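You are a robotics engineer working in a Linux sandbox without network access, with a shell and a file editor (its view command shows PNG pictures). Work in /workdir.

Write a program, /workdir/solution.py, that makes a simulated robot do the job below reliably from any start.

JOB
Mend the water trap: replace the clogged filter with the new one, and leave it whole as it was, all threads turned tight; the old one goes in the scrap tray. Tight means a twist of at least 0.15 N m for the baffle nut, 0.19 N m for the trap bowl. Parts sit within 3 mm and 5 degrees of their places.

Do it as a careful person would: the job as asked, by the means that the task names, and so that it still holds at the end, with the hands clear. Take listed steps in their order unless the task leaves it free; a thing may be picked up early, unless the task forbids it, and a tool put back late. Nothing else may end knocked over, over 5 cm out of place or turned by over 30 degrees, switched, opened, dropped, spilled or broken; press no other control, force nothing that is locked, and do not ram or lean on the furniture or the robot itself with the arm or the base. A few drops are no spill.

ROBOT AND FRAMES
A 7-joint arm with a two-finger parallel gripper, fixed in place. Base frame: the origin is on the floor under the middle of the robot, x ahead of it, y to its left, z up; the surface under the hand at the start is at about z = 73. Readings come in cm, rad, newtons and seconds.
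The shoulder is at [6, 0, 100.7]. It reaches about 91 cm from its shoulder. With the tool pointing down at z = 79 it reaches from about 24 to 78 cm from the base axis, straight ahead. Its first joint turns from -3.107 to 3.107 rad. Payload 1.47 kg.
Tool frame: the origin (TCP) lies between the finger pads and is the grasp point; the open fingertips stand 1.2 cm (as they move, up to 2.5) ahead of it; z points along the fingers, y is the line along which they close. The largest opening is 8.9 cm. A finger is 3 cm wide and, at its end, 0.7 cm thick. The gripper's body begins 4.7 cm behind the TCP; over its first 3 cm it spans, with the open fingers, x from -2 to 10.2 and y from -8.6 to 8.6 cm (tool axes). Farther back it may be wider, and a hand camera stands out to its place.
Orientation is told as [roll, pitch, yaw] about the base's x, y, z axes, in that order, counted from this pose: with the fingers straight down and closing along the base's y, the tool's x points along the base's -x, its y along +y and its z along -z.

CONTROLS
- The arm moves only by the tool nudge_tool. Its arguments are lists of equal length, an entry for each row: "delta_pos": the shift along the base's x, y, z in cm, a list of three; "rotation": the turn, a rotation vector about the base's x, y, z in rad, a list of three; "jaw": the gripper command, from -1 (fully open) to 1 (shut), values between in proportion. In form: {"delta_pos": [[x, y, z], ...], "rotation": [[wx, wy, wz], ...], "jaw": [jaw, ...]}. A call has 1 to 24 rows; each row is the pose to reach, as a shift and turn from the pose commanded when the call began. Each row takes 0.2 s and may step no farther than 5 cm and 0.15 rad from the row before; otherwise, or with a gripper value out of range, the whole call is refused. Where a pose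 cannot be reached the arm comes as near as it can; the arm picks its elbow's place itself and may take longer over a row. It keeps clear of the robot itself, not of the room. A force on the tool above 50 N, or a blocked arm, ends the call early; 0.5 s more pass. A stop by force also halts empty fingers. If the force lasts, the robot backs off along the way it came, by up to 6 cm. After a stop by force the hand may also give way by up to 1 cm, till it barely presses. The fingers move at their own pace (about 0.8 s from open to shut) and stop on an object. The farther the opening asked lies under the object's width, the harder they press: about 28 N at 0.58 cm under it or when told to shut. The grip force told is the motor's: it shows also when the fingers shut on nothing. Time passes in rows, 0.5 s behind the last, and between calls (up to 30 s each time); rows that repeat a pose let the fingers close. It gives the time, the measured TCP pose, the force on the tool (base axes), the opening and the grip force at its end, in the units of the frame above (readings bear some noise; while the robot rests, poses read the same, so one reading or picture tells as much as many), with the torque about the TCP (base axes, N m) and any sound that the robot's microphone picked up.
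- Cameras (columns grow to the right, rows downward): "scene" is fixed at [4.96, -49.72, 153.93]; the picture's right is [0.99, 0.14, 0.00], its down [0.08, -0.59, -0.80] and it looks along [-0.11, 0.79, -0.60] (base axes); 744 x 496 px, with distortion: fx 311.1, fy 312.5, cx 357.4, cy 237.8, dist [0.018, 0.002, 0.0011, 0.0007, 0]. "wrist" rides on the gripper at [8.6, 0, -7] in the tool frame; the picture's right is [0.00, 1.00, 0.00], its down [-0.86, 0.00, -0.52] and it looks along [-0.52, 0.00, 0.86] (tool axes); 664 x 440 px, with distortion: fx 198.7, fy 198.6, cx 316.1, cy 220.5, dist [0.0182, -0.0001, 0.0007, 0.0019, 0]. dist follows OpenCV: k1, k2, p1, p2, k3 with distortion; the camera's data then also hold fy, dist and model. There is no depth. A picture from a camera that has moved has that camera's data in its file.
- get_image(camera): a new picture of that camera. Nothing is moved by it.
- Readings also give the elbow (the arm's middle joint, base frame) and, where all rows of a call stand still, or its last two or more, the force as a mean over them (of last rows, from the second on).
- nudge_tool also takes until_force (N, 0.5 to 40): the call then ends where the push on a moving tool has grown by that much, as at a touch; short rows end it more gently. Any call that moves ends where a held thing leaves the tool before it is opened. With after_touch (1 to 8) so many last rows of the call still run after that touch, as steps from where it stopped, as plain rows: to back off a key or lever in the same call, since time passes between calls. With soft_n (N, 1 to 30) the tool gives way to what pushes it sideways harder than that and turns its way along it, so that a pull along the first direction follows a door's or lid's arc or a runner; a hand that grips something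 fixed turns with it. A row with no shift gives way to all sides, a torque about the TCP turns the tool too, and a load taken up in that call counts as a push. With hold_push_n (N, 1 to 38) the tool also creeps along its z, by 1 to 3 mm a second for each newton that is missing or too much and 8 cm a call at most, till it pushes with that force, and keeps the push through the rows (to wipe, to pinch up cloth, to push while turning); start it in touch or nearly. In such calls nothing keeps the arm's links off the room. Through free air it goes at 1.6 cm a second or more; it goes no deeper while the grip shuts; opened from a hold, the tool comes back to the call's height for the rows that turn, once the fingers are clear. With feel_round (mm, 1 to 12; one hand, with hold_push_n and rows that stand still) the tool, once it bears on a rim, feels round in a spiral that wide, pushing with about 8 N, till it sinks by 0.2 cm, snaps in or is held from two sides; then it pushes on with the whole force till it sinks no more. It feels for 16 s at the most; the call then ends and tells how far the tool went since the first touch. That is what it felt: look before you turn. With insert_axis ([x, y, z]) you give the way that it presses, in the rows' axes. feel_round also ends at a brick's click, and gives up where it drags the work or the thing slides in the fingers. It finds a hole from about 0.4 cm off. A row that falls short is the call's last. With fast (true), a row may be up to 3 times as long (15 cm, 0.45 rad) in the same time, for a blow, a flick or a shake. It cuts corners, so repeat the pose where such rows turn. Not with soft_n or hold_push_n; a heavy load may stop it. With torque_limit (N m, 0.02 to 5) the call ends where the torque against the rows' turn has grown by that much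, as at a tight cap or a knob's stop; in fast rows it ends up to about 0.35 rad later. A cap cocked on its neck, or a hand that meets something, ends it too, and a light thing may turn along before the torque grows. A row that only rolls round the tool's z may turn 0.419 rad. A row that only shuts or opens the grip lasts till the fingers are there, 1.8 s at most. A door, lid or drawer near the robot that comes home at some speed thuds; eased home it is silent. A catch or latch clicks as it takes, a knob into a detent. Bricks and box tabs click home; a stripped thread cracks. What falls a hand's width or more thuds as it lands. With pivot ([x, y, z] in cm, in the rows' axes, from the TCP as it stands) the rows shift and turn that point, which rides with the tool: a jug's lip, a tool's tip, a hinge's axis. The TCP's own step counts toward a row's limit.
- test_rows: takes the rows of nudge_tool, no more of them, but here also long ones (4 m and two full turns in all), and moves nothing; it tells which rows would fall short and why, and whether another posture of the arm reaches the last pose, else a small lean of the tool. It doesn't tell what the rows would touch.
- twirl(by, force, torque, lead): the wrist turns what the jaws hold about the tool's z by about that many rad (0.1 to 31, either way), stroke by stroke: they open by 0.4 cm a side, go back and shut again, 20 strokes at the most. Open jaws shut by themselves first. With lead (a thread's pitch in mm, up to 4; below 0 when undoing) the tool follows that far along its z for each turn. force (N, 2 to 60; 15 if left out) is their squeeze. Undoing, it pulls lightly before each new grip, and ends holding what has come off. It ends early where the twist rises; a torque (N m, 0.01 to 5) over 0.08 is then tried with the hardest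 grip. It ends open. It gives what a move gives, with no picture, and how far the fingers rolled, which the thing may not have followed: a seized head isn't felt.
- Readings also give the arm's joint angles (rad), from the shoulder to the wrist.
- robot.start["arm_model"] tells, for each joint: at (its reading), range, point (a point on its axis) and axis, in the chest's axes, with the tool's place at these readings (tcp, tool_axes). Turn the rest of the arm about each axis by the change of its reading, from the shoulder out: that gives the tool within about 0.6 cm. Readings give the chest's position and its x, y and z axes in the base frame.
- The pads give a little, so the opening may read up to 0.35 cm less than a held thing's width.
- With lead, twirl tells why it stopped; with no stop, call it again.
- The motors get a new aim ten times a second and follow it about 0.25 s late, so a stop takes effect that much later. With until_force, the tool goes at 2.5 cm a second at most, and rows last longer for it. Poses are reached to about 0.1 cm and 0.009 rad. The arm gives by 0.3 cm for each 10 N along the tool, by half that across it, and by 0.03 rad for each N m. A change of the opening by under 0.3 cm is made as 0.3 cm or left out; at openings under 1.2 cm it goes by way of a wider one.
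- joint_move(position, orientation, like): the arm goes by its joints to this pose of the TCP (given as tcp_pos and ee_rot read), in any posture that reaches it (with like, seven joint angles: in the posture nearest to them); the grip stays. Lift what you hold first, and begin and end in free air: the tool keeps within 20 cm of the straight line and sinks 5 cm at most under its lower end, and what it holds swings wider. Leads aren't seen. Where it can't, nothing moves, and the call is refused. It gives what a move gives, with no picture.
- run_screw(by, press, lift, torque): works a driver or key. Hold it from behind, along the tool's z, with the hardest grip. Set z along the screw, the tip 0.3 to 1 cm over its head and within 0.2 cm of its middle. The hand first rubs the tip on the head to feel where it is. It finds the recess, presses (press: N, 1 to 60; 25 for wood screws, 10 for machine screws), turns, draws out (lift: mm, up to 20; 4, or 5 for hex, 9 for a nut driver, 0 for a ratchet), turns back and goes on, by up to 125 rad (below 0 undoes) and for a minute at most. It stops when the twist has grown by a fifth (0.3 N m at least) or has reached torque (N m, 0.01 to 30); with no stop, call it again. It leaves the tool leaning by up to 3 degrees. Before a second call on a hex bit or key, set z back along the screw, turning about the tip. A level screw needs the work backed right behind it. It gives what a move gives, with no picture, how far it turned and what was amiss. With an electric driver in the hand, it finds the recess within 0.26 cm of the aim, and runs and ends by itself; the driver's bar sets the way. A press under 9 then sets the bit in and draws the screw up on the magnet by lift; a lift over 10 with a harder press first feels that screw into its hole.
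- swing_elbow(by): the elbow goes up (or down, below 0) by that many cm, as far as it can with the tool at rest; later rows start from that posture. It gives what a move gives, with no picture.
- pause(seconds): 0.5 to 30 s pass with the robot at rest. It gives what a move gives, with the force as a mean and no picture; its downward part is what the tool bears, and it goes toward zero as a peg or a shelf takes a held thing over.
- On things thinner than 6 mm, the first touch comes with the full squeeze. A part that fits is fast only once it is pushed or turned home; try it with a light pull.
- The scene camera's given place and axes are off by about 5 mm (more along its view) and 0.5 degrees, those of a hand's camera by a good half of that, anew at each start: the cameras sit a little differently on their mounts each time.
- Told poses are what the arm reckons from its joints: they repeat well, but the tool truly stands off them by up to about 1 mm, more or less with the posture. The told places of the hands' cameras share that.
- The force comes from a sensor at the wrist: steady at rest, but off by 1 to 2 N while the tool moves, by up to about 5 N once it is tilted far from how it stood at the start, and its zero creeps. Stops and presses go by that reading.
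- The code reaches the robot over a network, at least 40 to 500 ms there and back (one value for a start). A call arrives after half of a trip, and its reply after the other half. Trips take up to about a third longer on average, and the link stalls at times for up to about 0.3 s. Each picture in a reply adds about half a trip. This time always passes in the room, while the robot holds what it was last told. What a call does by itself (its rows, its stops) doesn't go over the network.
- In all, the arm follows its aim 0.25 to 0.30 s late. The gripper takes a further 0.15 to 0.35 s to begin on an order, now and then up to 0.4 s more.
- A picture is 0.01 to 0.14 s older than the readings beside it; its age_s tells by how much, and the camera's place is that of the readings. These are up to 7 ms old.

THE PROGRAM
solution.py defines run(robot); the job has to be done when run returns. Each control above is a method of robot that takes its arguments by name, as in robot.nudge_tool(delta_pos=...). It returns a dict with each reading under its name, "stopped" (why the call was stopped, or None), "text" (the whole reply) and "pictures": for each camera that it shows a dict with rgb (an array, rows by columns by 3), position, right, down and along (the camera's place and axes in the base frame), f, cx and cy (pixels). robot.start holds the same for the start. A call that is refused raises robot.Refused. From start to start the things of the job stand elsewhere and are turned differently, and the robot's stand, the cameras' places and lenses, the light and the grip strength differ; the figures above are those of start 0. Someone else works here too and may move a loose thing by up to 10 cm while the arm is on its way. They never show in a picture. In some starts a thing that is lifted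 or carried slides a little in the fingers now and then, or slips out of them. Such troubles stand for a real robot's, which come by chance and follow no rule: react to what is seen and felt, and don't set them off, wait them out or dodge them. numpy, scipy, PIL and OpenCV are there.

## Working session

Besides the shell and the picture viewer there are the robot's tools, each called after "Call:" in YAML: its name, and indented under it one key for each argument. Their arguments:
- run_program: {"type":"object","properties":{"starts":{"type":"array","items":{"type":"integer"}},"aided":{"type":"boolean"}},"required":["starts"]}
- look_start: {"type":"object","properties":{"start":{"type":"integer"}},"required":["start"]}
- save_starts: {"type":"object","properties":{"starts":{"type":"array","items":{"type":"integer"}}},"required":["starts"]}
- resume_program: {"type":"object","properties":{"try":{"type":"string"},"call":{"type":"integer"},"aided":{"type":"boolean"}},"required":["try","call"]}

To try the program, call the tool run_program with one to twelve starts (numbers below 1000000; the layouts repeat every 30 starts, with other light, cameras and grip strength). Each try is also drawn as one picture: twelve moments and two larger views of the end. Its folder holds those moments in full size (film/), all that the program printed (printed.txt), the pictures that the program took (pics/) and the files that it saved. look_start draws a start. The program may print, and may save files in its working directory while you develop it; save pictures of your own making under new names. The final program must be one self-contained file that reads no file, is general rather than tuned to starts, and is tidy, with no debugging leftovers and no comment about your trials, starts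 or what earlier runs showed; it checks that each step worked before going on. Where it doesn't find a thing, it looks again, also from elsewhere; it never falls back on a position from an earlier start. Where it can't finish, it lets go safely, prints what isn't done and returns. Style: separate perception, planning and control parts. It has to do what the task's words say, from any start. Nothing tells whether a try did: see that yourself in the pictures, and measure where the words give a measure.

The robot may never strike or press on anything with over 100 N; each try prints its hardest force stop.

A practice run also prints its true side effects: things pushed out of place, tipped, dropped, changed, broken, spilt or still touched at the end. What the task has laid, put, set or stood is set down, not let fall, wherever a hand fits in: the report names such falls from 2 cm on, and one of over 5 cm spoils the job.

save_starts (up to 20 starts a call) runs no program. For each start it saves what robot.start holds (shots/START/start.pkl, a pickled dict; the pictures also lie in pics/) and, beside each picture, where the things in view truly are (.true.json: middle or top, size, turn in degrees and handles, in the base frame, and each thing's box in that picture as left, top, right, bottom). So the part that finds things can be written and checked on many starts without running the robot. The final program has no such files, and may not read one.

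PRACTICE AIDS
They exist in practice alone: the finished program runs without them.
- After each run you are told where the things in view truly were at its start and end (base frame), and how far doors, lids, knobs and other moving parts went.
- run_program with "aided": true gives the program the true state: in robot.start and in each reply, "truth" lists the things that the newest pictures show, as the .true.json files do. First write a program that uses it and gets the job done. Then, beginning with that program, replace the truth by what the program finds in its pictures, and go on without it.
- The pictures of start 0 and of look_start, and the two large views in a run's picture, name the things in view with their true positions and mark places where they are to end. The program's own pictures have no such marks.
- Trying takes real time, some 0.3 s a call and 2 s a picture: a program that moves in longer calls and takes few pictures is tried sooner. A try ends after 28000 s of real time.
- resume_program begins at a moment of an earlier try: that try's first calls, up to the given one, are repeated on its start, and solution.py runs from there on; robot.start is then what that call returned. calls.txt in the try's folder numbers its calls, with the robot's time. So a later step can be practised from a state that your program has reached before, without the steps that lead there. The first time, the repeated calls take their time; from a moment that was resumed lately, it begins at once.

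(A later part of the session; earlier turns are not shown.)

```bash
cd /workdir; cat src/b_percep.py
```

```text
# ======================================================================================
# Perception
# ======================================================================================

# Middle and spread of each colour, as log(green), log(red/green) and log(blue/green), all
# less the table's own values, which takes out the light and the camera's colour cast.
COLOURS = {
    "wood": ((-0.1, 0.0, 0.0), (0.4, 0.045, 0.06)),
    "red": ((-0.6, 0.45, 0.15), (0.6, 0.17, 0.12)),
    "blue": ((-0.6, -0.35, 0.62), (0.6, 0.14, 0.16)),
    "white": ((0.15, -0.13, 0.25), (0.2, 0.05, 0.07)),
    "brass": ((-0.6, 0.15, -0.6), (0.55, 0.13, 0.3)),
    "black": ((-1.2, -0.11, 0.28), (0.55, 0.06, 0.07)),
    "glass": ((-0.6, -0.1, 0.12), (0.25, 0.05, 0.06)),
    "grime": ((-1.1, 0.02, 0.1), (0.3, 0.07, 0.1)),
    "rust": ((-1.9, 0.27, 0.2), (0.3, 0.12, 0.12)),
}
CELL = 0.5
GRID = np.stack(np.meshgrid(np.arange(18, 106, CELL), np.arange(-50, 75, CELL), indexing="ij"), -1)


def grid_at(z):
    return np.dstack([GRID, np.full(GRID.shape[:2], z)])


def distance(xy):
    """How far each cell lies from a place."""
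    return np.linalg.norm(GRID - xy[:2], axis=-1)


def cell_of(xy):
    index = np.round((np.asarray(xy)[:2] - GRID[0, 0]) / CELL).astype(int)
    return tuple(np.clip(index, 0, np.array(GRID.shape[:2]) - 1))


def mean_seen(values, least=0.35):
    """Mean over the last axis of what is in view; 0 where too little is."""
    seen = np.isfinite(values).sum(-1)
    return np.nansum(values, -1) / np.maximum(seen, least * values.shape[-1])


@dataclass
class Camera:
    """What the pictures have taught about a camera: how it sits, and how the table looks to it."""
    mount: np.ndarray = field(default_factory=lambda: np.zeros(6))
    table: np.ndarray = field(default_factory=lambda: np.array([5.0, 0.13, -0.25]))


class View:
    """A picture with its camera. What is out of view or behind the hand reads as NaN."""

    def __init__(self, picture, camera, hand=()):
        self.picture = picture
        self.mount = camera.mount
        self.told_axes = np.array([picture[key] for key in ("right", "down", "along")], float)
        rgb = cv2.GaussianBlur(picture["rgb"].astype(np.float32), (0, 0), 0.8) + 2 + self.gaps(hand)[..., None]

        log = np.log(rgb)
        tone = np.dstack([log[..., 1], log[..., 0] - log[..., 1], log[..., 2] - log[..., 1]])
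        table = self.read(tone, self.project(grid_at(TABLE)[16:100:2, 60:200:2])).reshape(-1, 3)
        table = table[np.isfinite(table[:, 0])]
        if len(table) > 800:
            camera.table = np.median(table[table[:, 2] <= np.percentile(table[:, 2], 70)], 0)
        tone -= np.float32(camera.table)
        fits = {name: np.exp(-0.5 * (((tone - np.float32(mid)) / np.float32(spread)) ** 2).sum(-1))
                for name, (mid, spread) in COLOURS.items()}
        total = sum(fits.values()) + 1e-3
        self.colours = {name: fit / total for name, fit in fits.items()}

        light = cv2.blur(rgb.mean(-1), (3, 3))[..., None] + 25
        du, dv = (cv2.Sobel(rgb, -1, *d, scale=1 / 8) / light for d in ((1, 0), (0, 1)))
        self.edges = np.dstack([(du * du).mean(-1), (du * dv).mean(-1), (dv * dv).mean(-1)])

    @property
    def origin(self):
        return np.array(self.picture["position"]) + self.mount[:3] @ self.told_axes

    def project(self, points):
        axes = Rotation.from_rotvec(self.mount[3:]).as_matrix() @ self.told_axes
        local = (points - self.origin) @ axes.T
        depth = np.maximum(local[..., 2], 0.25 * np.linalg.norm(local, axis=-1))
        x, y = local[..., 0] / depth, local[..., 1] / depth
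        k1, k2, p1, p2, _ = self.picture.get("dist", (0,) * 5)
        r2 = x * x + y * y
        radial = 1 + k1 * r2 + k2 * r2 * r2
        u = x * radial + 2 * p1 * x * y + p2 * (r2 + 2 * x * x)
        v = y * radial + 2 * p2 * x * y + p1 * (r2 + 2 * y * y)
        f = self.picture["f"]
        return np.stack([self.picture["cx"] + f * u,
                         self.picture["cy"] + self.picture.get("fy", f) * v], -1)

    def gaps(self, pieces):
        """An image that is NaN where these convex pieces are, and 0 elsewhere."""
        gaps = np.zeros(self.picture["rgb"].shape[:2], np.float32)
        for piece in pieces:
            cv2.fillConvexPoly(gaps, cv2.convexHull(self.project(piece).astype(np.int32)), np.nan)
        return gaps

    def without(self, pieces):
        view, gaps = copy(self), self.gaps(pieces)
        view.colours = {name: share + gaps for name, share in self.colours.items()}
        view.edges = self.edges + gaps[..., None]
        return view

    @staticmethod
    def read(image, pixels):
        return cv2.remap(image, pixels.astype(np.float32), None, cv2.INTER_LINEAR,
                         borderValue=(np.nan,) * 4)

    def contrast(self, pixels, normals):
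        """How strongly the picture changes along these normals."""
        uu, uv, vv = np.moveaxis(self.read(self.edges, pixels), -1, 0)
        nu, nv = normals.T
        return np.sqrt(np.abs(uu * nu * nu + 2 * uv * nu * nv + vv * nv * nv))

    def colour(self, names):
        return sum(self.colours[name] for name in names)

    def from_above(self, names, z):
        """How much of these colours lies over each cell of the table, at height z."""
        return self.read(self.colour(names), self.project(grid_at(z)))


def outline(view, part, pose, count=60):
    """The part's edges as this view sees them: points, and the normals of their pictures.

    The first `count` points are the silhouette, with the normals pointing outward.
    """
    cloud = circles(part, pose, part.profile, 48).reshape(-1, 3)
    pixels = view.project(cloud).astype(np.float32)
    hull = cv2.convexHull(pixels, returnPoints=False)[:, 0]
    hull = np.append(hull, hull[0])
    run = np.append(0, np.cumsum(np.linalg.norm(np.diff(pixels[hull], axis=0), axis=1)))
    stops = np.linspace(0, run[-1], count, endpoint=False)
    loops = [np.stack([np.interp(stops, run, cloud[hull, k]) for k in range(3)], -1)]
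    eye = (view.origin - pose.centre) @ pose.axis + part.height / 2
    for radius, height, side in part.rings:
        if side * (eye - height) >= 0:
            points = max(8, int(0.5 * count * radius / part.radius))
            loops.append(circles(part, pose, [(radius, height)], points)[0])
    along = np.vstack([view.project(np.roll(loop, -1, 0)) - view.project(np.roll(loop, 1, 0))
                       for loop in loops])
    return np.vstack(loops), unit(along[:, ::-1] * [1, -1] + 1e-9), count


def match(view, part, pose, shifts, sharp=False):
    """How well the picture shows the part at each of these shifts from the pose."""
    points, normals, count = outline(view, part, pose)
    pixels = view.project(points + shifts[:, None])
    edge = mean_seen(np.sqrt(view.contrast(pixels, normals) / 0.1))
    if sharp:
        return edge
    per_cm = view.picture["f"] / np.linalg.norm(pose.centre - view.origin)
    step = normals[:count] * max(1.5, 0.4 * per_cm)
    colour = view.colour(part.colours)
    inside = view.read(colour, pixels[:, :count] - step)
    outside = view.read(colour, pixels[:, :count] + step)
    score = edge * mean_seen(inside * (1 - outside))
    return score * (0.2 + 1.2 * brass_share(view, part, pose, shifts)) if part.brass else score


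def brass_share(view, part, pose, shifts):
    """How much of what should show as brass does so; about a half if none of it faces the camera."""
    rings = circles(part, pose, part.brass, 12)
    facing = (unit(rings - rings.mean(1, keepdims=True)) * unit(view.origin - rings)).sum(-1)
    points, weights = rings.reshape(-1, 3), facing.clip(0).ravel() ** 2
    brass = view.read(view.colours["brass"], view.project(points + shifts[:, None]))
    return (np.nan_to_num(brass) @ weights + 0.05) / (np.isfinite(brass) @ weights + 0.1)


def fit(view, part, pose, reach=1.0, ways=np.eye(3)[:2]):
    """Shift the pose along the given ways, by up to about reach, to where it fits best."""
    ticks = np.linspace(-1, 1, 9)
    steps = np.stack(np.meshgrid(*[ticks] * len(ways)), -1).reshape(-1, len(ways)) @ ways
    grain = np.linalg.norm(pose.centre - view.origin) / view.picture["f"]
    while reach > 0.3 * grain:
        shifts = steps * reach
        best = np.argmax(match(view, part, pose, shifts, sharp=reach < 2.5 * grain))
        pose = Pose(pose.centre + shifts[best], pose.axis)
        reach /= 3
    return replace(pose, score=float(match(view, part, pose, np.zeros((1, 3)))[0]))


def edge_points(view, part, pose, reach):
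    """Points of the part's outline, the normals of their pictures, and the nearest real edges."""
    points, normals, _ = outline(view, part, pose, 120)
    pixels, offsets = view.project(points), np.linspace(-reach, reach, 25)[:, None]
    strength = np.nan_to_num(view.contrast(pixels + offsets[..., None] * normals, normals))
    found = (strength.max(0) > 0.03) & (np.abs(strength.argmax(0) - 12) < 11)
    weights = strength[:, found] ** 6
    offset = (weights * offsets).sum(0) / weights.sum(0)
    return points[found] - pose.centre, normals[found], pixels[found] + offset[:, None] * normals[found]


def calibrate(views, part, pose):
    """Fit the hand camera's mount, which the views share, and the place of a standing part.

    As the views are taken at several turns of the hand, the two can be told apart.
    """
    mount = views[0].mount
    doubt = np.array([0.3, 0.3, 0.5, 0.006, 0.006, 0.006])
    for reach in (1.0, 0.3, 0.0, 0.0):
        edges = [edge_points(view, part, fit(view, part, pose, reach, np.eye(3)), 2.0) for view in views]

        def misses(x):
            mount[:] = x[2:]
            centre = np.append(x[:2], pose.centre[2])
            return np.concatenate([((view.project(points + centre) - pixels) * normals).sum(-1) / 3
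                                   for view, (points, normals, pixels) in zip(views, edges)] + [x[2:] / doubt])

        best = least_squares(misses, np.append(pose.centre[:2], mount), x_scale=[0.3, 0.3, *doubt],
                             loss="soft_l1", f_scale=0.5).x
        mount[:] = best[2:]
        pose = Pose(np.append(best[:2], pose.centre[2]))
    return replace(pose, score=min(fit(view, part, pose, 0.0).score for view in views))


def merged(views, names, z):
    """The views' mean of these colours over each cell; 0 where no view sees the cell."""
    return mean_seen(np.dstack([view.from_above(names, z) for view in views]), 1e-3)


def blobs(views, part, z, allowed, count):
    """The likeliest places for a patch of the part's colours and size at height z."""
    share = merged(views, part.colours, z).astype(np.float32)
    size = 0.8 * part.radius / CELL
    share = cv2.GaussianBlur(share, (0, 0), size)
    xx, xy, yy = (cv2.Sobel(share, -1, *order, scale=size ** 2 / 4) for order in ((2, 0), (1, 1), (0, 2)))
    peak = -(xx + yy) / 2 - np.hypot((xx - yy) / 2, xy)   # the lesser curvature, which edges lack
    top = (peak == cv2.dilate(peak, np.ones((7, 7)))) & (peak > 0.03) & allowed
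    return GRID[top][np.argsort(-peak[top])[:count]]


def postures(part, xy, floor):
    """The ways that a part may rest at a place."""
    axes = [end * UP for end in part.ends]
    for angle in np.arange(0, np.pi * (2 if part in (BOWL, NUT) else 1), np.pi / 12):
        axes.append(np.cos(part.droop) * heading(angle) - np.sin(part.droop) * UP)
    return [resting(part, xy, floor, axis) for axis in axes]


def refine(view, part, pose, reach):
    """Fit the place of a resting part and, if it lies on its side, the way it points."""
    best = fit(view, part, pose, reach)
    for step in (0.16, 0.08, 0.04) if pose.quarters == 1 else ():
        axes = Rotation.from_euler("z", [[-step], [0.0], [step]]).apply(best.axis)
        tries = [fit(view, part, Pose(best.centre, axis), 0.3) for axis in axes]
        best = max(tries, key=lambda p: p.score + match(view, part, p, np.zeros((1, 3)), sharp=True)[0])
    return best


def slots(view, pose, height):
    """The dark streaks round the guard's near side at a height: their strength and their turn."""
    rings = circles(GUARD, pose, [(GUARD.radius, height + up) for up in (-0.25, 0.0, 0.25)], 180)
    out = unit(rings[1] - rings[1].mean(0))
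    to_eye = view.origin - rings[1]
    facing = (out * unit(to_eye - np.outer(to_eye @ pose.axis, pose.axis))).sum(-1) > 0.45
    blue = np.log(view.picture["rgb"][..., 2].astype(np.float32) + 8) + 0 * view.edges[..., 0]
    light = view.read(blue, view.project(rings)).mean(0)
    dark = np.nan_to_num(np.minimum(np.roll(light, 5), np.roll(light, -5)) - light).clip(0) * facing
    return dark.max(), np.angle(np.sum(dark ** 2 * np.exp(1j * SLOTS * direction(out.T)))) / SLOTS


def read_slots(views, pose):
    """Tell the guard's top from its foot, as its slots lie nearer the top, and read their turn."""
    top, foot = (sum(slots(view, pose, height)[0] for view in views) for height in (5.6, 1.6))
    spin = max(slots(view, pose, GUARD.height / 2) for view in views)[1]
    return replace(pose, axis=pose.axis if top >= foot else -pose.axis, spin=spin)


def identify(views, part, guesses, expected=None):
    """The pose near the guesses that best explains the views; where two show it, both have a say."""
    spot = guesses[0].centre[None, None]
    views = [view for view in views if np.isfinite(view.read(view.edges, view.project(spot))).all()]
    tries = [(fit(view, part, pose, 1.5), view) for view in views for pose in guesses]
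    tries.sort(key=lambda pair: -pair[0].score)
    found = [replace(guesses[0], score=0.0)]
    for pose, view in tries[:3] + [(expected, view) for view in views if expected]:
        pose = refine(view, part, pose, 0.6)
        others = [fit(other, part, pose, 0.6).score for other in views if other is not view]
        found.append(replace(pose, score=np.sqrt(pose.score * max(others, default=pose.score))))
    best = max(found, key=lambda p: p.score * (1.2 if expected and alike(part, p, expected) else 1.0))
    return read_slots(views, best) if part is GUARD and views else best


def alike(part, pose, other):
    along = pose.axis @ other.axis
    return (abs(along) if part.reversible else along) > 0.97 and np.linalg.norm(pose.centre - other.centre) < 1.0


def search(views, part, floors):
    """The part's best pose, or None if nothing has its colours.

    floors tells for each cell how high a part would rest there, or NaN where none can be.
    """
    places = blobs(views, part, np.nanmin(floors) + 0.6 * part.height, np.isfinite(floors), 5)
    found = [identify(views, part, postures(part, xy, floors[cell_of(xy)])) for xy in places]
    found = [pose for pose in found if np.isfinite(floors[cell_of(pose.centre)])]
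    return max(found, key=lambda pose: pose.score, default=None)


def best_board(layer, weight, yaws, bonus=0.0):
    """Where, and at which turn, a pattern weight(along, across) fits a map of the table best."""
    ticks = np.arange(-26, 26.1, CELL)
    x, y = np.meshgrid(ticks, ticks, indexing="ij")
    boards = []
    for yaw in yaws:
        kernel = weight(x * np.cos(yaw) + y * np.sin(yaw), y * np.cos(yaw) - x * np.sin(yaw))
        reply = cv2.filter2D(layer, -1, kernel / kernel[kernel > 0].sum(), borderType=cv2.BORDER_CONSTANT)
        cell = np.unravel_index(np.argmax(reply + bonus), reply.shape)
        boards.append(((reply + bonus)[cell], Board(GRID[cell], yaw, reply[cell])))
    return max(boards, key=lambda pair: pair[0])[1]


def find_tray(views):
    """The red tray, with its long side along its x, or None."""
    def weight(x, y):
        out = np.maximum(np.abs(x) - TRAY_SIZE[0] / 2, np.abs(y) - TRAY_SIZE[1] / 2)
        return np.clip(-out / CELL, -1, 1) * (np.abs(out) < 1.8)

    tray = best_board(merged(views, ("red",), TABLE + 0.8 * TRAY_SIZE[2]), weight, np.arange(0, np.pi, 0.08))
    return tray if tray.score > 0.4 else None


def find_leaflet(views):
    """The middle of the leaflet's lower edge, with its x toward its back, or None."""
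    def weight(x, y):
        half = LEAFLET_SIZE[0] / 2
        beside = (np.abs(y) > half + 1) & (np.abs(y) < half + 4) & (x > 0)
        return np.clip(x / CELL, -1, 1) * (np.abs(x) < 2) * ((np.abs(y) < half) * 1.0 - beside)

    layer = merged(views, ("white",), TABLE) - merged(views, ("wood",), TABLE)
    leaflet = best_board(layer, weight, np.arange(-0.8, 0.81, 0.04), bonus=-0.025 * np.abs(GRID[..., 0] - 65))
    return leaflet if leaflet.score > 0.9 else None


def find_cradle(views, xy):
    """The trap's cradle, whose turn shows by the brass ports on its two sides."""
    ports = merged(views, ("brass",), TABLE + 2.9) ** 3 * (np.abs(distance(xy) - 4.2) < 0.9)
    round_ = direction(np.moveaxis(GRID - xy, -1, 0))
    return Board(xy, np.angle(np.sum(ports * np.exp(2j * round_))) / 2 - QUARTER)


def is_bare(view, xy, radius):
    """Whether all that shows of the table round a place is wood."""
    wood = view.from_above(("wood",), TABLE)[distance(xy) < radius]
    return np.count_nonzero(wood < 0.3) * CELL ** 2 < 3.0


def bare_table(views):
    """For each cell, how far the table is seen to be bare all round it."""
    wood = np.nan_to_num(np.dstack([view.from_above(("wood",), TABLE) for view in views])).max(-1)
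    bare = cv2.medianBlur((wood > 0.5).astype(np.uint8), 3)
    return CELL * distance_transform_edt(np.pad(bare, 1))[1:-1, 1:-1]
```

```bash
cd /workdir; cat src/c_plan.py src/d_ctrl.py
```

```text
# ======================================================================================
# Planning
# ======================================================================================

FULL_OPENING = 8.9
TRAVEL = TABLE + 18.4    # at this height of the TCP the fingers pass over the whole trap
STROKE = 0.75 * np.pi    # a multiple of the nut's eighth, so that the jaws meet its flats again
PAD = 1.3                # how far ahead of the TCP the fingers take a part
STEEPEST = (0.62 - QUARTER, 0.62)   # tilts at which the hand's body and camera just clear the table
FLIP = np.array([-1.0, 1.0, -1.0])


class Trouble(Exception):
    """A step did not work."""


@dataclass(frozen=True)
class Hand:
    """A pose of the tool. A positive tilt swings the fingers away from the camera's side."""
    xyz: np.ndarray
    yaw: float
    tilt: float = 0.0

    @cached_property
    def rotation(self):
        return Rotation.from_euler("xyz", [0.0, -self.tilt, self.yaw])

    def world(self, local):
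        return self.rotation.apply(np.asarray(local) * FLIP) + self.xyz

    def local(self, points):
        return self.rotation.inv().apply(points - self.xyz) * FLIP

    def shifted(self, shift):
        return replace(self, xyz=self.xyz + shift)

    def at_height(self, z):
        return self.shifted((z - self.xyz[2]) * UP)

    def at_least(self, z):
        return self.at_height(max(z, self.xyz[2]))

    def toward(self, other, share):
        return Hand(self.xyz + share * (other.xyz - self.xyz), self.yaw + share * (other.yaw - self.yaw),
                    self.tilt + share * (other.tilt - self.tilt))


def leaning(yaw, lean):
    """The axis of a part that is tilted with the hand."""
    return np.cos(lean) * UP - np.sin(lean) * heading(yaw)


@dataclass(frozen=True)
class Hold:
    """How a part sits in the jaws: its middle in the tool frame, and the tilt that has it upright."""
    part: Part
    centre: np.ndarray
    tilt: float = 0.0
    spin: float = 0.0

    def pose(self, hand):
        return Pose(hand.world(self.centre), leaning(hand.yaw, hand.tilt - self.tilt))

    def hand_for(self, centre, yaw, lean=0.0):
        hand = Hand(np.zeros(3), yaw, self.tilt + lean)
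        return hand.shifted(centre - hand.world(self.centre))

    @property
    def least_lean(self):
        """The posture nearest to upright in which the part can be set down from this hold."""
        leans = (0.0, QUARTER, -QUARTER, np.pi, -np.pi)
        return next(lean for lean in leans if STEEPEST[0] - 0.03 < self.tilt + lean < STEEPEST[1] + 0.03)


def usual_hold(part, tilt=0.0, lean=0.0, slide=0.0):
    """The hold of a hand at this tilt on a part at this lean: on its axis, toward its upper end."""
    hand = Hand(np.zeros(3), 0.0, tilt)
    along = (part.grasp - PAD - part.height / 2 + slide) * (-1 if abs(lean) > 2 else 1)
    return Hold(part, hand.local(hand.world([0, 0, PAD]) - along * leaning(0.0, lean)), tilt - lean)


def open_for(part):
    return part.width + 1.6


def fingertip(opening):
    """How far the fingertips stand ahead of the TCP."""
    return np.interp(opening, [0, 2.6, 4.8, 5.6, 7.0, 8.9], [2.38, 2.47, 2.28, 2.16, 1.83, 1.22])


def fingers_over(hand, opening, z):
    """The pose, raised if need be to keep the fingers above a height."""
    return hand.at_least(z + fingertip(opening) * np.cos(hand.tilt) + 1.5 * abs(np.sin(hand.tilt)))


def hand_balls(opening):
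    """Balls (x, y, z, radius) in the tool frame that enclose the hand."""
    half, tip = opening / 2, fingertip(opening)
    side = [(x, half + 0.35, tip - back, 0.4) for x in (-1.15, -0.4, 0.4, 1.15) for back in (0.35, 1.1)]
    side += [(x, half + 0.7, tip - back, 0.8) for x in (-0.8, 0.8) for back in (2.0, 3.0, 4.0)]
    side += [(0, half + 2.0, tip - 5.5, 1.7), (0, half / 2 + 4.6, -6.2, 1.9),
             (0, 1.2, -6.8, 2.1), (0, 3.8, -6.8, 2.1), (0, 2.5, -9.5, 3.5), (0, 1.5, -13, 4.3)]
    middle = [(0, 0, -18, 5.0), (0, 0, -24, 6.0), (9.4, 0, -8.2, 2.3), (6.5, 0, -10.5, 1.3),
              (-5, 0, -12, 2.6)]
    return np.vstack([side, np.multiply(side, [1, -1, 1, 1]), middle])


def hand_blocks(hand, opening, hold=None):
    """The corners of the blocks that hide part of the hand camera's picture."""
    half, tip = opening / 2, fingertip(opening) + 0.2
    blocks = [[(x, y, z) for y in (-7, 7) for x, z in ((-2.2, -4.5), (2.2, -4.5), (3.5, -7))]]
    for side in (-1, 1):
        finger = ((half - 0.15, tip), (half + 1.1, tip), (half - 0.15, tip - 4), (half + 2.0, tip - 4))
        knuckle = ((half, tip - 3.6), (half + 2.4, tip - 3.6), (min(half, 1.5), -5), (half + 4.5, -5))
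        blocks += [[(x, side * y, z) for x in (-1.7, 1.7) for y, z in corners]
                   for corners in (finger, knuckle)]
    if hold:
        blocks.append(hold.centre + 1.25 * (hand.local(skin(hold.part, hold.pose(hand))) - hold.centre))
    return [hand.world(block) for block in blocks]


def skin(part, pose):
    """Points all over a part."""
    radii, heights = np.transpose(part.profile + ((0.0, part.height + 1e-3),))
    levels = np.linspace(0, part.height, 9)
    return circles(part, pose, zip(np.interp(levels, heights, radii), levels), 24).reshape(-1, 3)


class Bench:
    """What is known of the table and the things on it, and where the hand can go."""

    def __init__(self, shoulder):
        self.shoulder = shoulder
        self.cradle = None
        self.tray = None
        self.leaflet = None
        self.bare = np.zeros(GRID.shape[:2])
        self.poses = {}      # the parts whose place is known and that are not in the hand
        self.fitted = set()  # those of them that sit on the trap

    @property
    def trap(self):
        """The place of the trap's axis."""
        return self.cradle.xy

    def seated(self, part, above=0.0):
        return resting(part, self.trap, TABLE + part.seat + above)

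    def mark_fitted(self, part):
        self.poses[part] = self.seated(part)
        self.fitted.add(part)

    def forget(self, part):
        self.poses.pop(part, None)
        self.fitted.discard(part)

    def top_of_trap(self):
        return TABLE + max([TRAP_BLOCKS[-1][2]] + [part.seat + part.height for part in self.fitted])

    def floor(self, xy):
        return TABLE + TRAY_FLOOR * self.tray.covers(TRAY_SIZE, xy)

    def floors(self, part):
        """For each cell, how high this part would rest there; NaN where it cannot be."""
        allowed = (distance(self.shoulder) < 88) & (GRID[..., 0] > 21)
        allowed &= ~self.cradle.covers(TRAP_BLOCKS[0], GRID, 0.5)
        for other, pose in self.poses.items():
            allowed &= (distance(pose.centre) > other.radius + 0.5) | (other is part)
        if self.leaflet:
            back, along = np.moveaxis(self.leaflet.local(GRID), -1, 0)
            allowed &= (back < 0) | (np.abs(along) > LEAFLET_SIZE[0] / 2 - 1)
        return np.where(allowed, self.floor(GRID), np.nan)

    def neighbours(self, part):
        """The other loose parts that may be in the way of a hand that takes this one, nearest first."""
        gaps = {other: np.linalg.norm(pose.centre - self.poses[part].centre) for other, pose in self.poses.items()
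                if other is not part and other not in self.fitted}
        return sorted((other for other in gaps if gaps[other] < 13), key=gaps.get)

    def free_spot(self, reach):
        """A bare place near the trap and within this reach, with room all round it for the hand."""
        others = [pose.centre for pose in self.poses.values()] + [self.trap, self.tray.xy]
        room = np.min([distance(xy) for xy in others] + [self.bare + 5], axis=0)
        out = distance(self.shoulder)
        cost = distance(self.trap) + 0.3 * out + 8 * np.maximum(14.5 - room, 0)
        cost[(out < 30) | (out > reach) | (self.bare < 4)] = np.inf
        if np.isinf(cost.min()):
            raise Trouble("there is no free place on the table")
        return GRID[np.unravel_index(np.argmin(cost), cost.shape)]

    # ---- reach and room ----

    def bearing(self, xy):
        return direction(np.subtract(xy[:2], self.shoulder[:2]))

    def yaws(self, xy):
        """The turns of the hand that the last joint allows over a place."""
        return self.bearing(xy) - np.arange(1, 19, 0.5) * np.pi / 10

    def wrist(self, hand):
        flange = hand.world([0, 0, -24.7])
        along, out = unit(hand.xyz - flange), flange - self.shoulder
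        return flange - 7.6 * unit(out - (out @ along) * along)

    def reachable(self, hand):
        return (np.linalg.norm(self.wrist(hand) - self.shoulder) < 64.3
                and np.linalg.norm((hand.xyz - self.shoulder)[:2]) > 17)

    def things(self, but=None):
        """Points on each of the things that stand on the table, but one part."""
        things = [np.vstack([self.cradle.rim(block) for block in TRAP_BLOCKS])]
        things += [skin(part, pose) for part, pose in self.poses.items() if part is not but]
        if self.tray:
            things += [self.tray.rim(TRAY_SIZE), self.tray.rim(TRAY_SIZE) - 1.2 * UP]
        if self.leaflet:
            width, lean, height = LEAFLET_SIZE
            things.append(self.leaflet.world([(up * lean, y, up * height) for up in np.linspace(0, 1, 30)
                                              for y in np.arange(-width / 2 - 1, width / 2 + 3.1)]))
        return things

    def screens(self, part):
        """What stands higher than a loose part, and so hides it or may be mistaken for it."""
        tops = [points[points[:, 2] > TABLE + max(part.height, 3.0)] for points in self.things(but=part)]
        return [points for points in tops if len(points)]

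    def obstacles(self, but=None):
        return cKDTree(np.vstack(self.things(but)))

    def room(self, obstacles, hands, opening, hold=None):
        """The least gap between the things and the hand, with its wrist and load, at these poses."""
        balls = hand_balls(opening)
        if hold:
            load = hands[0].local(skin(hold.part, hold.pose(hands[0])))
            balls = np.vstack([balls, np.pad(load[::3], ((0, 0), (0, 1)))])
        centres = np.array([np.vstack([hand.world(balls[:, :3]), self.wrist(hand)]) for hand in hands])
        radii = np.append(balls[:, 3], 6.5)
        gaps = obstacles.query(centres, distance_upper_bound=10)[0] - radii
        return min(gaps.min(), (centres[..., 2] - TABLE - radii)[:, radii > 1].min())

    def ease(self, obstacles, hand, opening):
        """How much room to spare the hand has in coming down to a pose; 0 if it cannot."""
        if not (self.reachable(hand) and self.reachable(hand.at_least(TRAVEL - 2))):
            return 0.0
        room = self.room(obstacles, [hand.shifted(up * UP) for up in (0, 1.5, 4, 8)], opening)
        return np.sqrt(np.clip(room, 0, 1.5))

    def way(self, start, goal, opening, hold):
        """The corners of a clear way between two poses: up as far as needed, across, and down."""
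        obstacles = self.obstacles()
        steps = 2 + int(np.linalg.norm((goal.xyz - start.xyz)[:2]) + 8 * abs(goal.yaw - start.yaw)
                        + 12 * abs(goal.tilt - start.tilt))
        for z in np.arange(min(start.xyz[2], goal.xyz[2]), TABLE + 36, 0.4):
            first, last = start.at_least(z), goal.at_least(z)
            across = [first.toward(last, share) for share in np.linspace(0, 1, steps)]
            if self.room(obstacles, across, opening, hold) > 1.6:
                return [first, last, goal]
        raise Trouble("there is no clear way across the table")

    def lookout(self, xy, z, turn=0.4):
        """A pose at about this height from which the camera has a place in full view."""
        bearing = self.bearing(xy)
        hand = Hand(np.array([xy[0], xy[1], z]), bearing - turn)
        if np.linalg.norm((hand.xyz - self.shoulder)[:2]) < 30:
            return hand.shifted(10 * heading(bearing))
        obstacles = self.obstacles()
        for _ in range(40):
            if self.reachable(hand) and self.room(obstacles, [hand], FULL_OPENING) > 2:
                break
            hand = hand.shifted(-heading(bearing))
        return hand

    # ---- taking and setting down ----

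    def aim(self, hold, pose, yaw, lean):
        """The hand's pose for a hold on a resting part, with the fingers just clear of the floor."""
        if pose.quarters == 1:
            yaw += wrapped(direction(pose.axis) - yaw, np.pi)
        hand = hold.hand_for(pose.centre, yaw, lean)
        return fingers_over(hand, hold.part.width, self.floor(pose.centre[:2]) + 0.25)

    def grasps(self, part):
        """Ways (hand, hold) to take a loose part, first those that get it most nearly upright."""
        pose, obstacles = self.poses[part], self.obstacles(but=part)
        liked = self.bearing(pose.centre) - QUARTER
        if pose.quarters == 1:
            ways = [(direction(-side * pose.axis), end * side * QUARTER)
                    for side in (1, -1) for end in ((1, -1) if part.reversible else (1,))]
            ways = [(liked - QUARTER + wrapped(yaw - liked + QUARTER), lean, slide) for yaw, lean in ways
                    for slide in ((0.0,) if part is NUT else (0.0, 0.9))]
        else:
            leans = (-np.pi, np.pi) if pose.quarters else (0.0,)
            ways = [(yaw, lean, 0.0) for yaw in self.yaws(pose.centre) for lean in leans]
        rated = []
        for yaw, lean, slide in ways:
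            for tilt in (*np.arange(-5, 6) / 10, *STEEPEST):
                hold = usual_hold(part, tilt, lean, slide)
                hand = self.aim(hold, pose, yaw, lean)
                ease = self.ease(obstacles, hand, open_for(part))
                cost = 3 * abs(hold.least_lean) + 2 * (abs(tilt) + slide - ease) + 0.15 * abs(yaw - liked)
                if ease:
                    rated.append((cost, hand, hold))
        return [way[1:] for way in sorted(rated, key=lambda way: way[0])]

    def placings(self, hold, xy):
        """Ways (hand, pose) to set the held part down, which leave room to take it up again."""
        part, lean, obstacles = hold.part, hold.least_lean, self.obstacles()
        again = usual_hold(part, STEEPEST[lean > 0] if lean else 0.0, lean)
        rated = []
        for yaw in self.yaws(xy):
            pose = resting(part, xy, self.floor(xy), leaning(yaw, lean))
            hands = [self.aim(each, pose, yaw, lean) for each in (hold, again)]
            ease = min(self.ease(obstacles, hand, open_for(part)) for hand in hands)
            if ease:
                rated.append((0.15 * abs(yaw - self.bearing(xy) + QUARTER) - 2 * ease, hands[0], pose))
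        return [way[1:] for way in sorted(rated, key=lambda way: way[0])]

    def above_trap(self, hold, yaw):
        """The held part just clear over the trap, and as near below that as is in reach."""
        high = hold.hand_for(resting(hold.part, self.trap, self.top_of_trap() + 1.8).centre, yaw)
        aside = high
        while not self.reachable(aside):
            aside = aside.shifted(-0.1 * heading(self.bearing(self.trap)))
        return aside, high if aside is high else high.shifted(-3.4 * UP)


# ======================================================================================
# Control
# ======================================================================================

STILL = (np.zeros(3), np.zeros(3))   # a row that neither shifts nor turns


class Arm:
    """Moves the hand, keeps its readings, and notices a blocked move or a lost part."""

    def __init__(self, robot):
        self.robot = robot
        self.camera = Camera()
        self.hand = Hand(np.zeros(3), 0.0)
        self.asked = FULL_OPENING
        self.hold = None
        self.heard = ""
        self.note(robot.start)

    def note(self, reply):
        _, pitch, yaw = reply["ee_rot"]
        yaw = self.hand.yaw + wrapped(yaw - self.hand.yaw)
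        self.hand = Hand(np.array(reply["tcp_pos"], float), yaw, -pitch)
        self.rotation = Rotation.from_euler("xyz", reply["ee_rot"])
        self.opening = reply["opening"]
        self.force = np.array(reply.get("mean force", reply["ft_force"]), float)
        self.twist = reply["moment"][2]
        self.stopped = reply["stopped"] or ""
        self.heard += "".join(line for line in reply["text"].splitlines() if line.startswith("heard"))

    def order(self, rows):
        return {"delta_pos": [np.asarray(shift, float).tolist() for shift, _ in rows],
                "rotation": [np.asarray(turn, float).tolist() for _, turn in rows],
                "jaw": [float(np.clip(1 - 2 * self.asked / FULL_OPENING, -1, 1))] * len(rows)}

    def row(self, hand, share=1.0):
        """The row that leads to a pose and takes out this share of the hand's sideways lean."""
        lean = Rotation.from_rotvec(share * (self.hand.rotation * self.rotation.inv()).as_rotvec())
        turn = (hand.rotation * self.hand.rotation.inv() * lean).as_rotvec()
        if turn[2] * (hand.yaw - self.hand.yaw) < -1:   # more than half a turn
            turn -= 2 * np.pi * unit(turn)
        return hand.xyz - self.hand.xyz, turn

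    def can_follow(self, corners):
        """Ask the robot whether its joints allow the straight ways through these poses."""
        legs = zip([self.hand] + corners, corners)
        rows = [self.row(start.toward(end, share)) for start, end in legs
                for share in np.linspace(0, 1, 2 + int(abs(end.yaw - start.yaw) / 0.6))[1:]]
        return "would fall short" not in self.robot.test_rows(**self.order(rows))

    def send(self, rows, **limits):
        """Run rows of (shift, turn) with the present jaw order. True if a limit ended them."""
        self.note(self.robot.nudge_tool(**self.order(rows), **limits))
        if self.hold and ("left the tool" in self.stopped or self.opening < 0.4 * self.hold.part.width):
            part, self.hold = self.hold.part, None
            raise Trouble(f"the {part.name} slipped out of the fingers")
        if "blocked" in self.stopped or ("passed its limit" in self.stopped and "until_force" not in limits):
            raise Trouble("the hand met something")
        return bool(self.stopped)

    def move(self, goal, step=3.0, touch=None):
        """Go straight to a pose; with touch, only until so much force is met. True if it was."""
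        while True:
            start = self.hand
            turn = np.hypot(goal.yaw - start.yaw, goal.tilt - start.tilt)
            count = int(max(np.linalg.norm(goal.xyz - start.xyz) / step, turn / 0.12)) + 1
            shares = [(i + 1) / count for i in range(count)]
            if not touch:
                shares.insert(-1, 1 - 0.25 / count)
            rows = [self.row(start.toward(goal, share), share) for share in shares[:24]]
            touched = self.send(rows, **({"until_force": touch} if touch else {}))
            if touched or len(shares) <= 24:
                return touched
            if np.linalg.norm(self.hand.xyz - start.xyz) < 0.1 and abs(self.hand.yaw - start.yaw) < 0.1:
                raise Trouble("the arm does not get on")

    def settle(self, goal):
        """Go to a pose in free air, and take out what the joints fall short by."""
        for _ in range(3):
            if np.linalg.norm(goal.xyz - self.hand.xyz) < 0.06 and abs(goal.yaw - self.hand.yaw) < 0.02:
                break
            self.move(goal)
        if np.linalg.norm(goal.xyz - self.hand.xyz) > 0.4:
            raise Trouble("the hand cannot get there")

    def nudge(self, shift):
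        self.send([(shift, np.zeros(3))] * 3)

    def bear(self, rise, zero):
        """Load a fixed thing a little more, up or down, giving way sideways. Gives the load."""
        self.nudge(np.clip(0.015 * (self.force - zero) * [1, 1, 0], -0.15, 0.15) + rise * UP)
        return abs(self.force[2] - zero[2])

    def roll(self, angle, rise, step, then=None, **limits):
        """Turn about the upright and rise as a thread does; then, if asked, shift and hold still."""
        count = int(np.ceil(abs(angle) / step))
        rows = [(rise * (i + 1) / count * UP, angle * (i + 1) / count * UP) for i in range(count)]
        if then is not None:
            rows += [((rise + then) * UP, angle * UP)] * 4
        return self.send(rows, **limits)

    def jaws(self, opening):
        self.hold = None
        self.asked = opening
        self.send([STILL] * 2)

    def rest(self, seconds=0.5):
        self.note(self.robot.pause(seconds=seconds))

    def unfold(self, goal, bearing):
        """Go by the joints to a pose, in the posture that leaves the last joint its full travel."""
        like = np.array([bearing, 0.0, 0.0, 1.8, 0.0, 1.3, bearing - goal.yaw - np.pi])
        reply = self.robot.joint_move(position=goal.xyz.tolist(), orientation=[0.0, 0.0, float(goal.yaw)],
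                                      like=like.tolist())
        self.hand = goal
        self.note(reply)

    def view(self, reply):
        return View(reply["pictures"]["wrist"], self.camera, hand_blocks(self.hand, self.opening, self.hold))

    def look(self):
        return self.view(self.robot.get_image(camera="wrist"))
```

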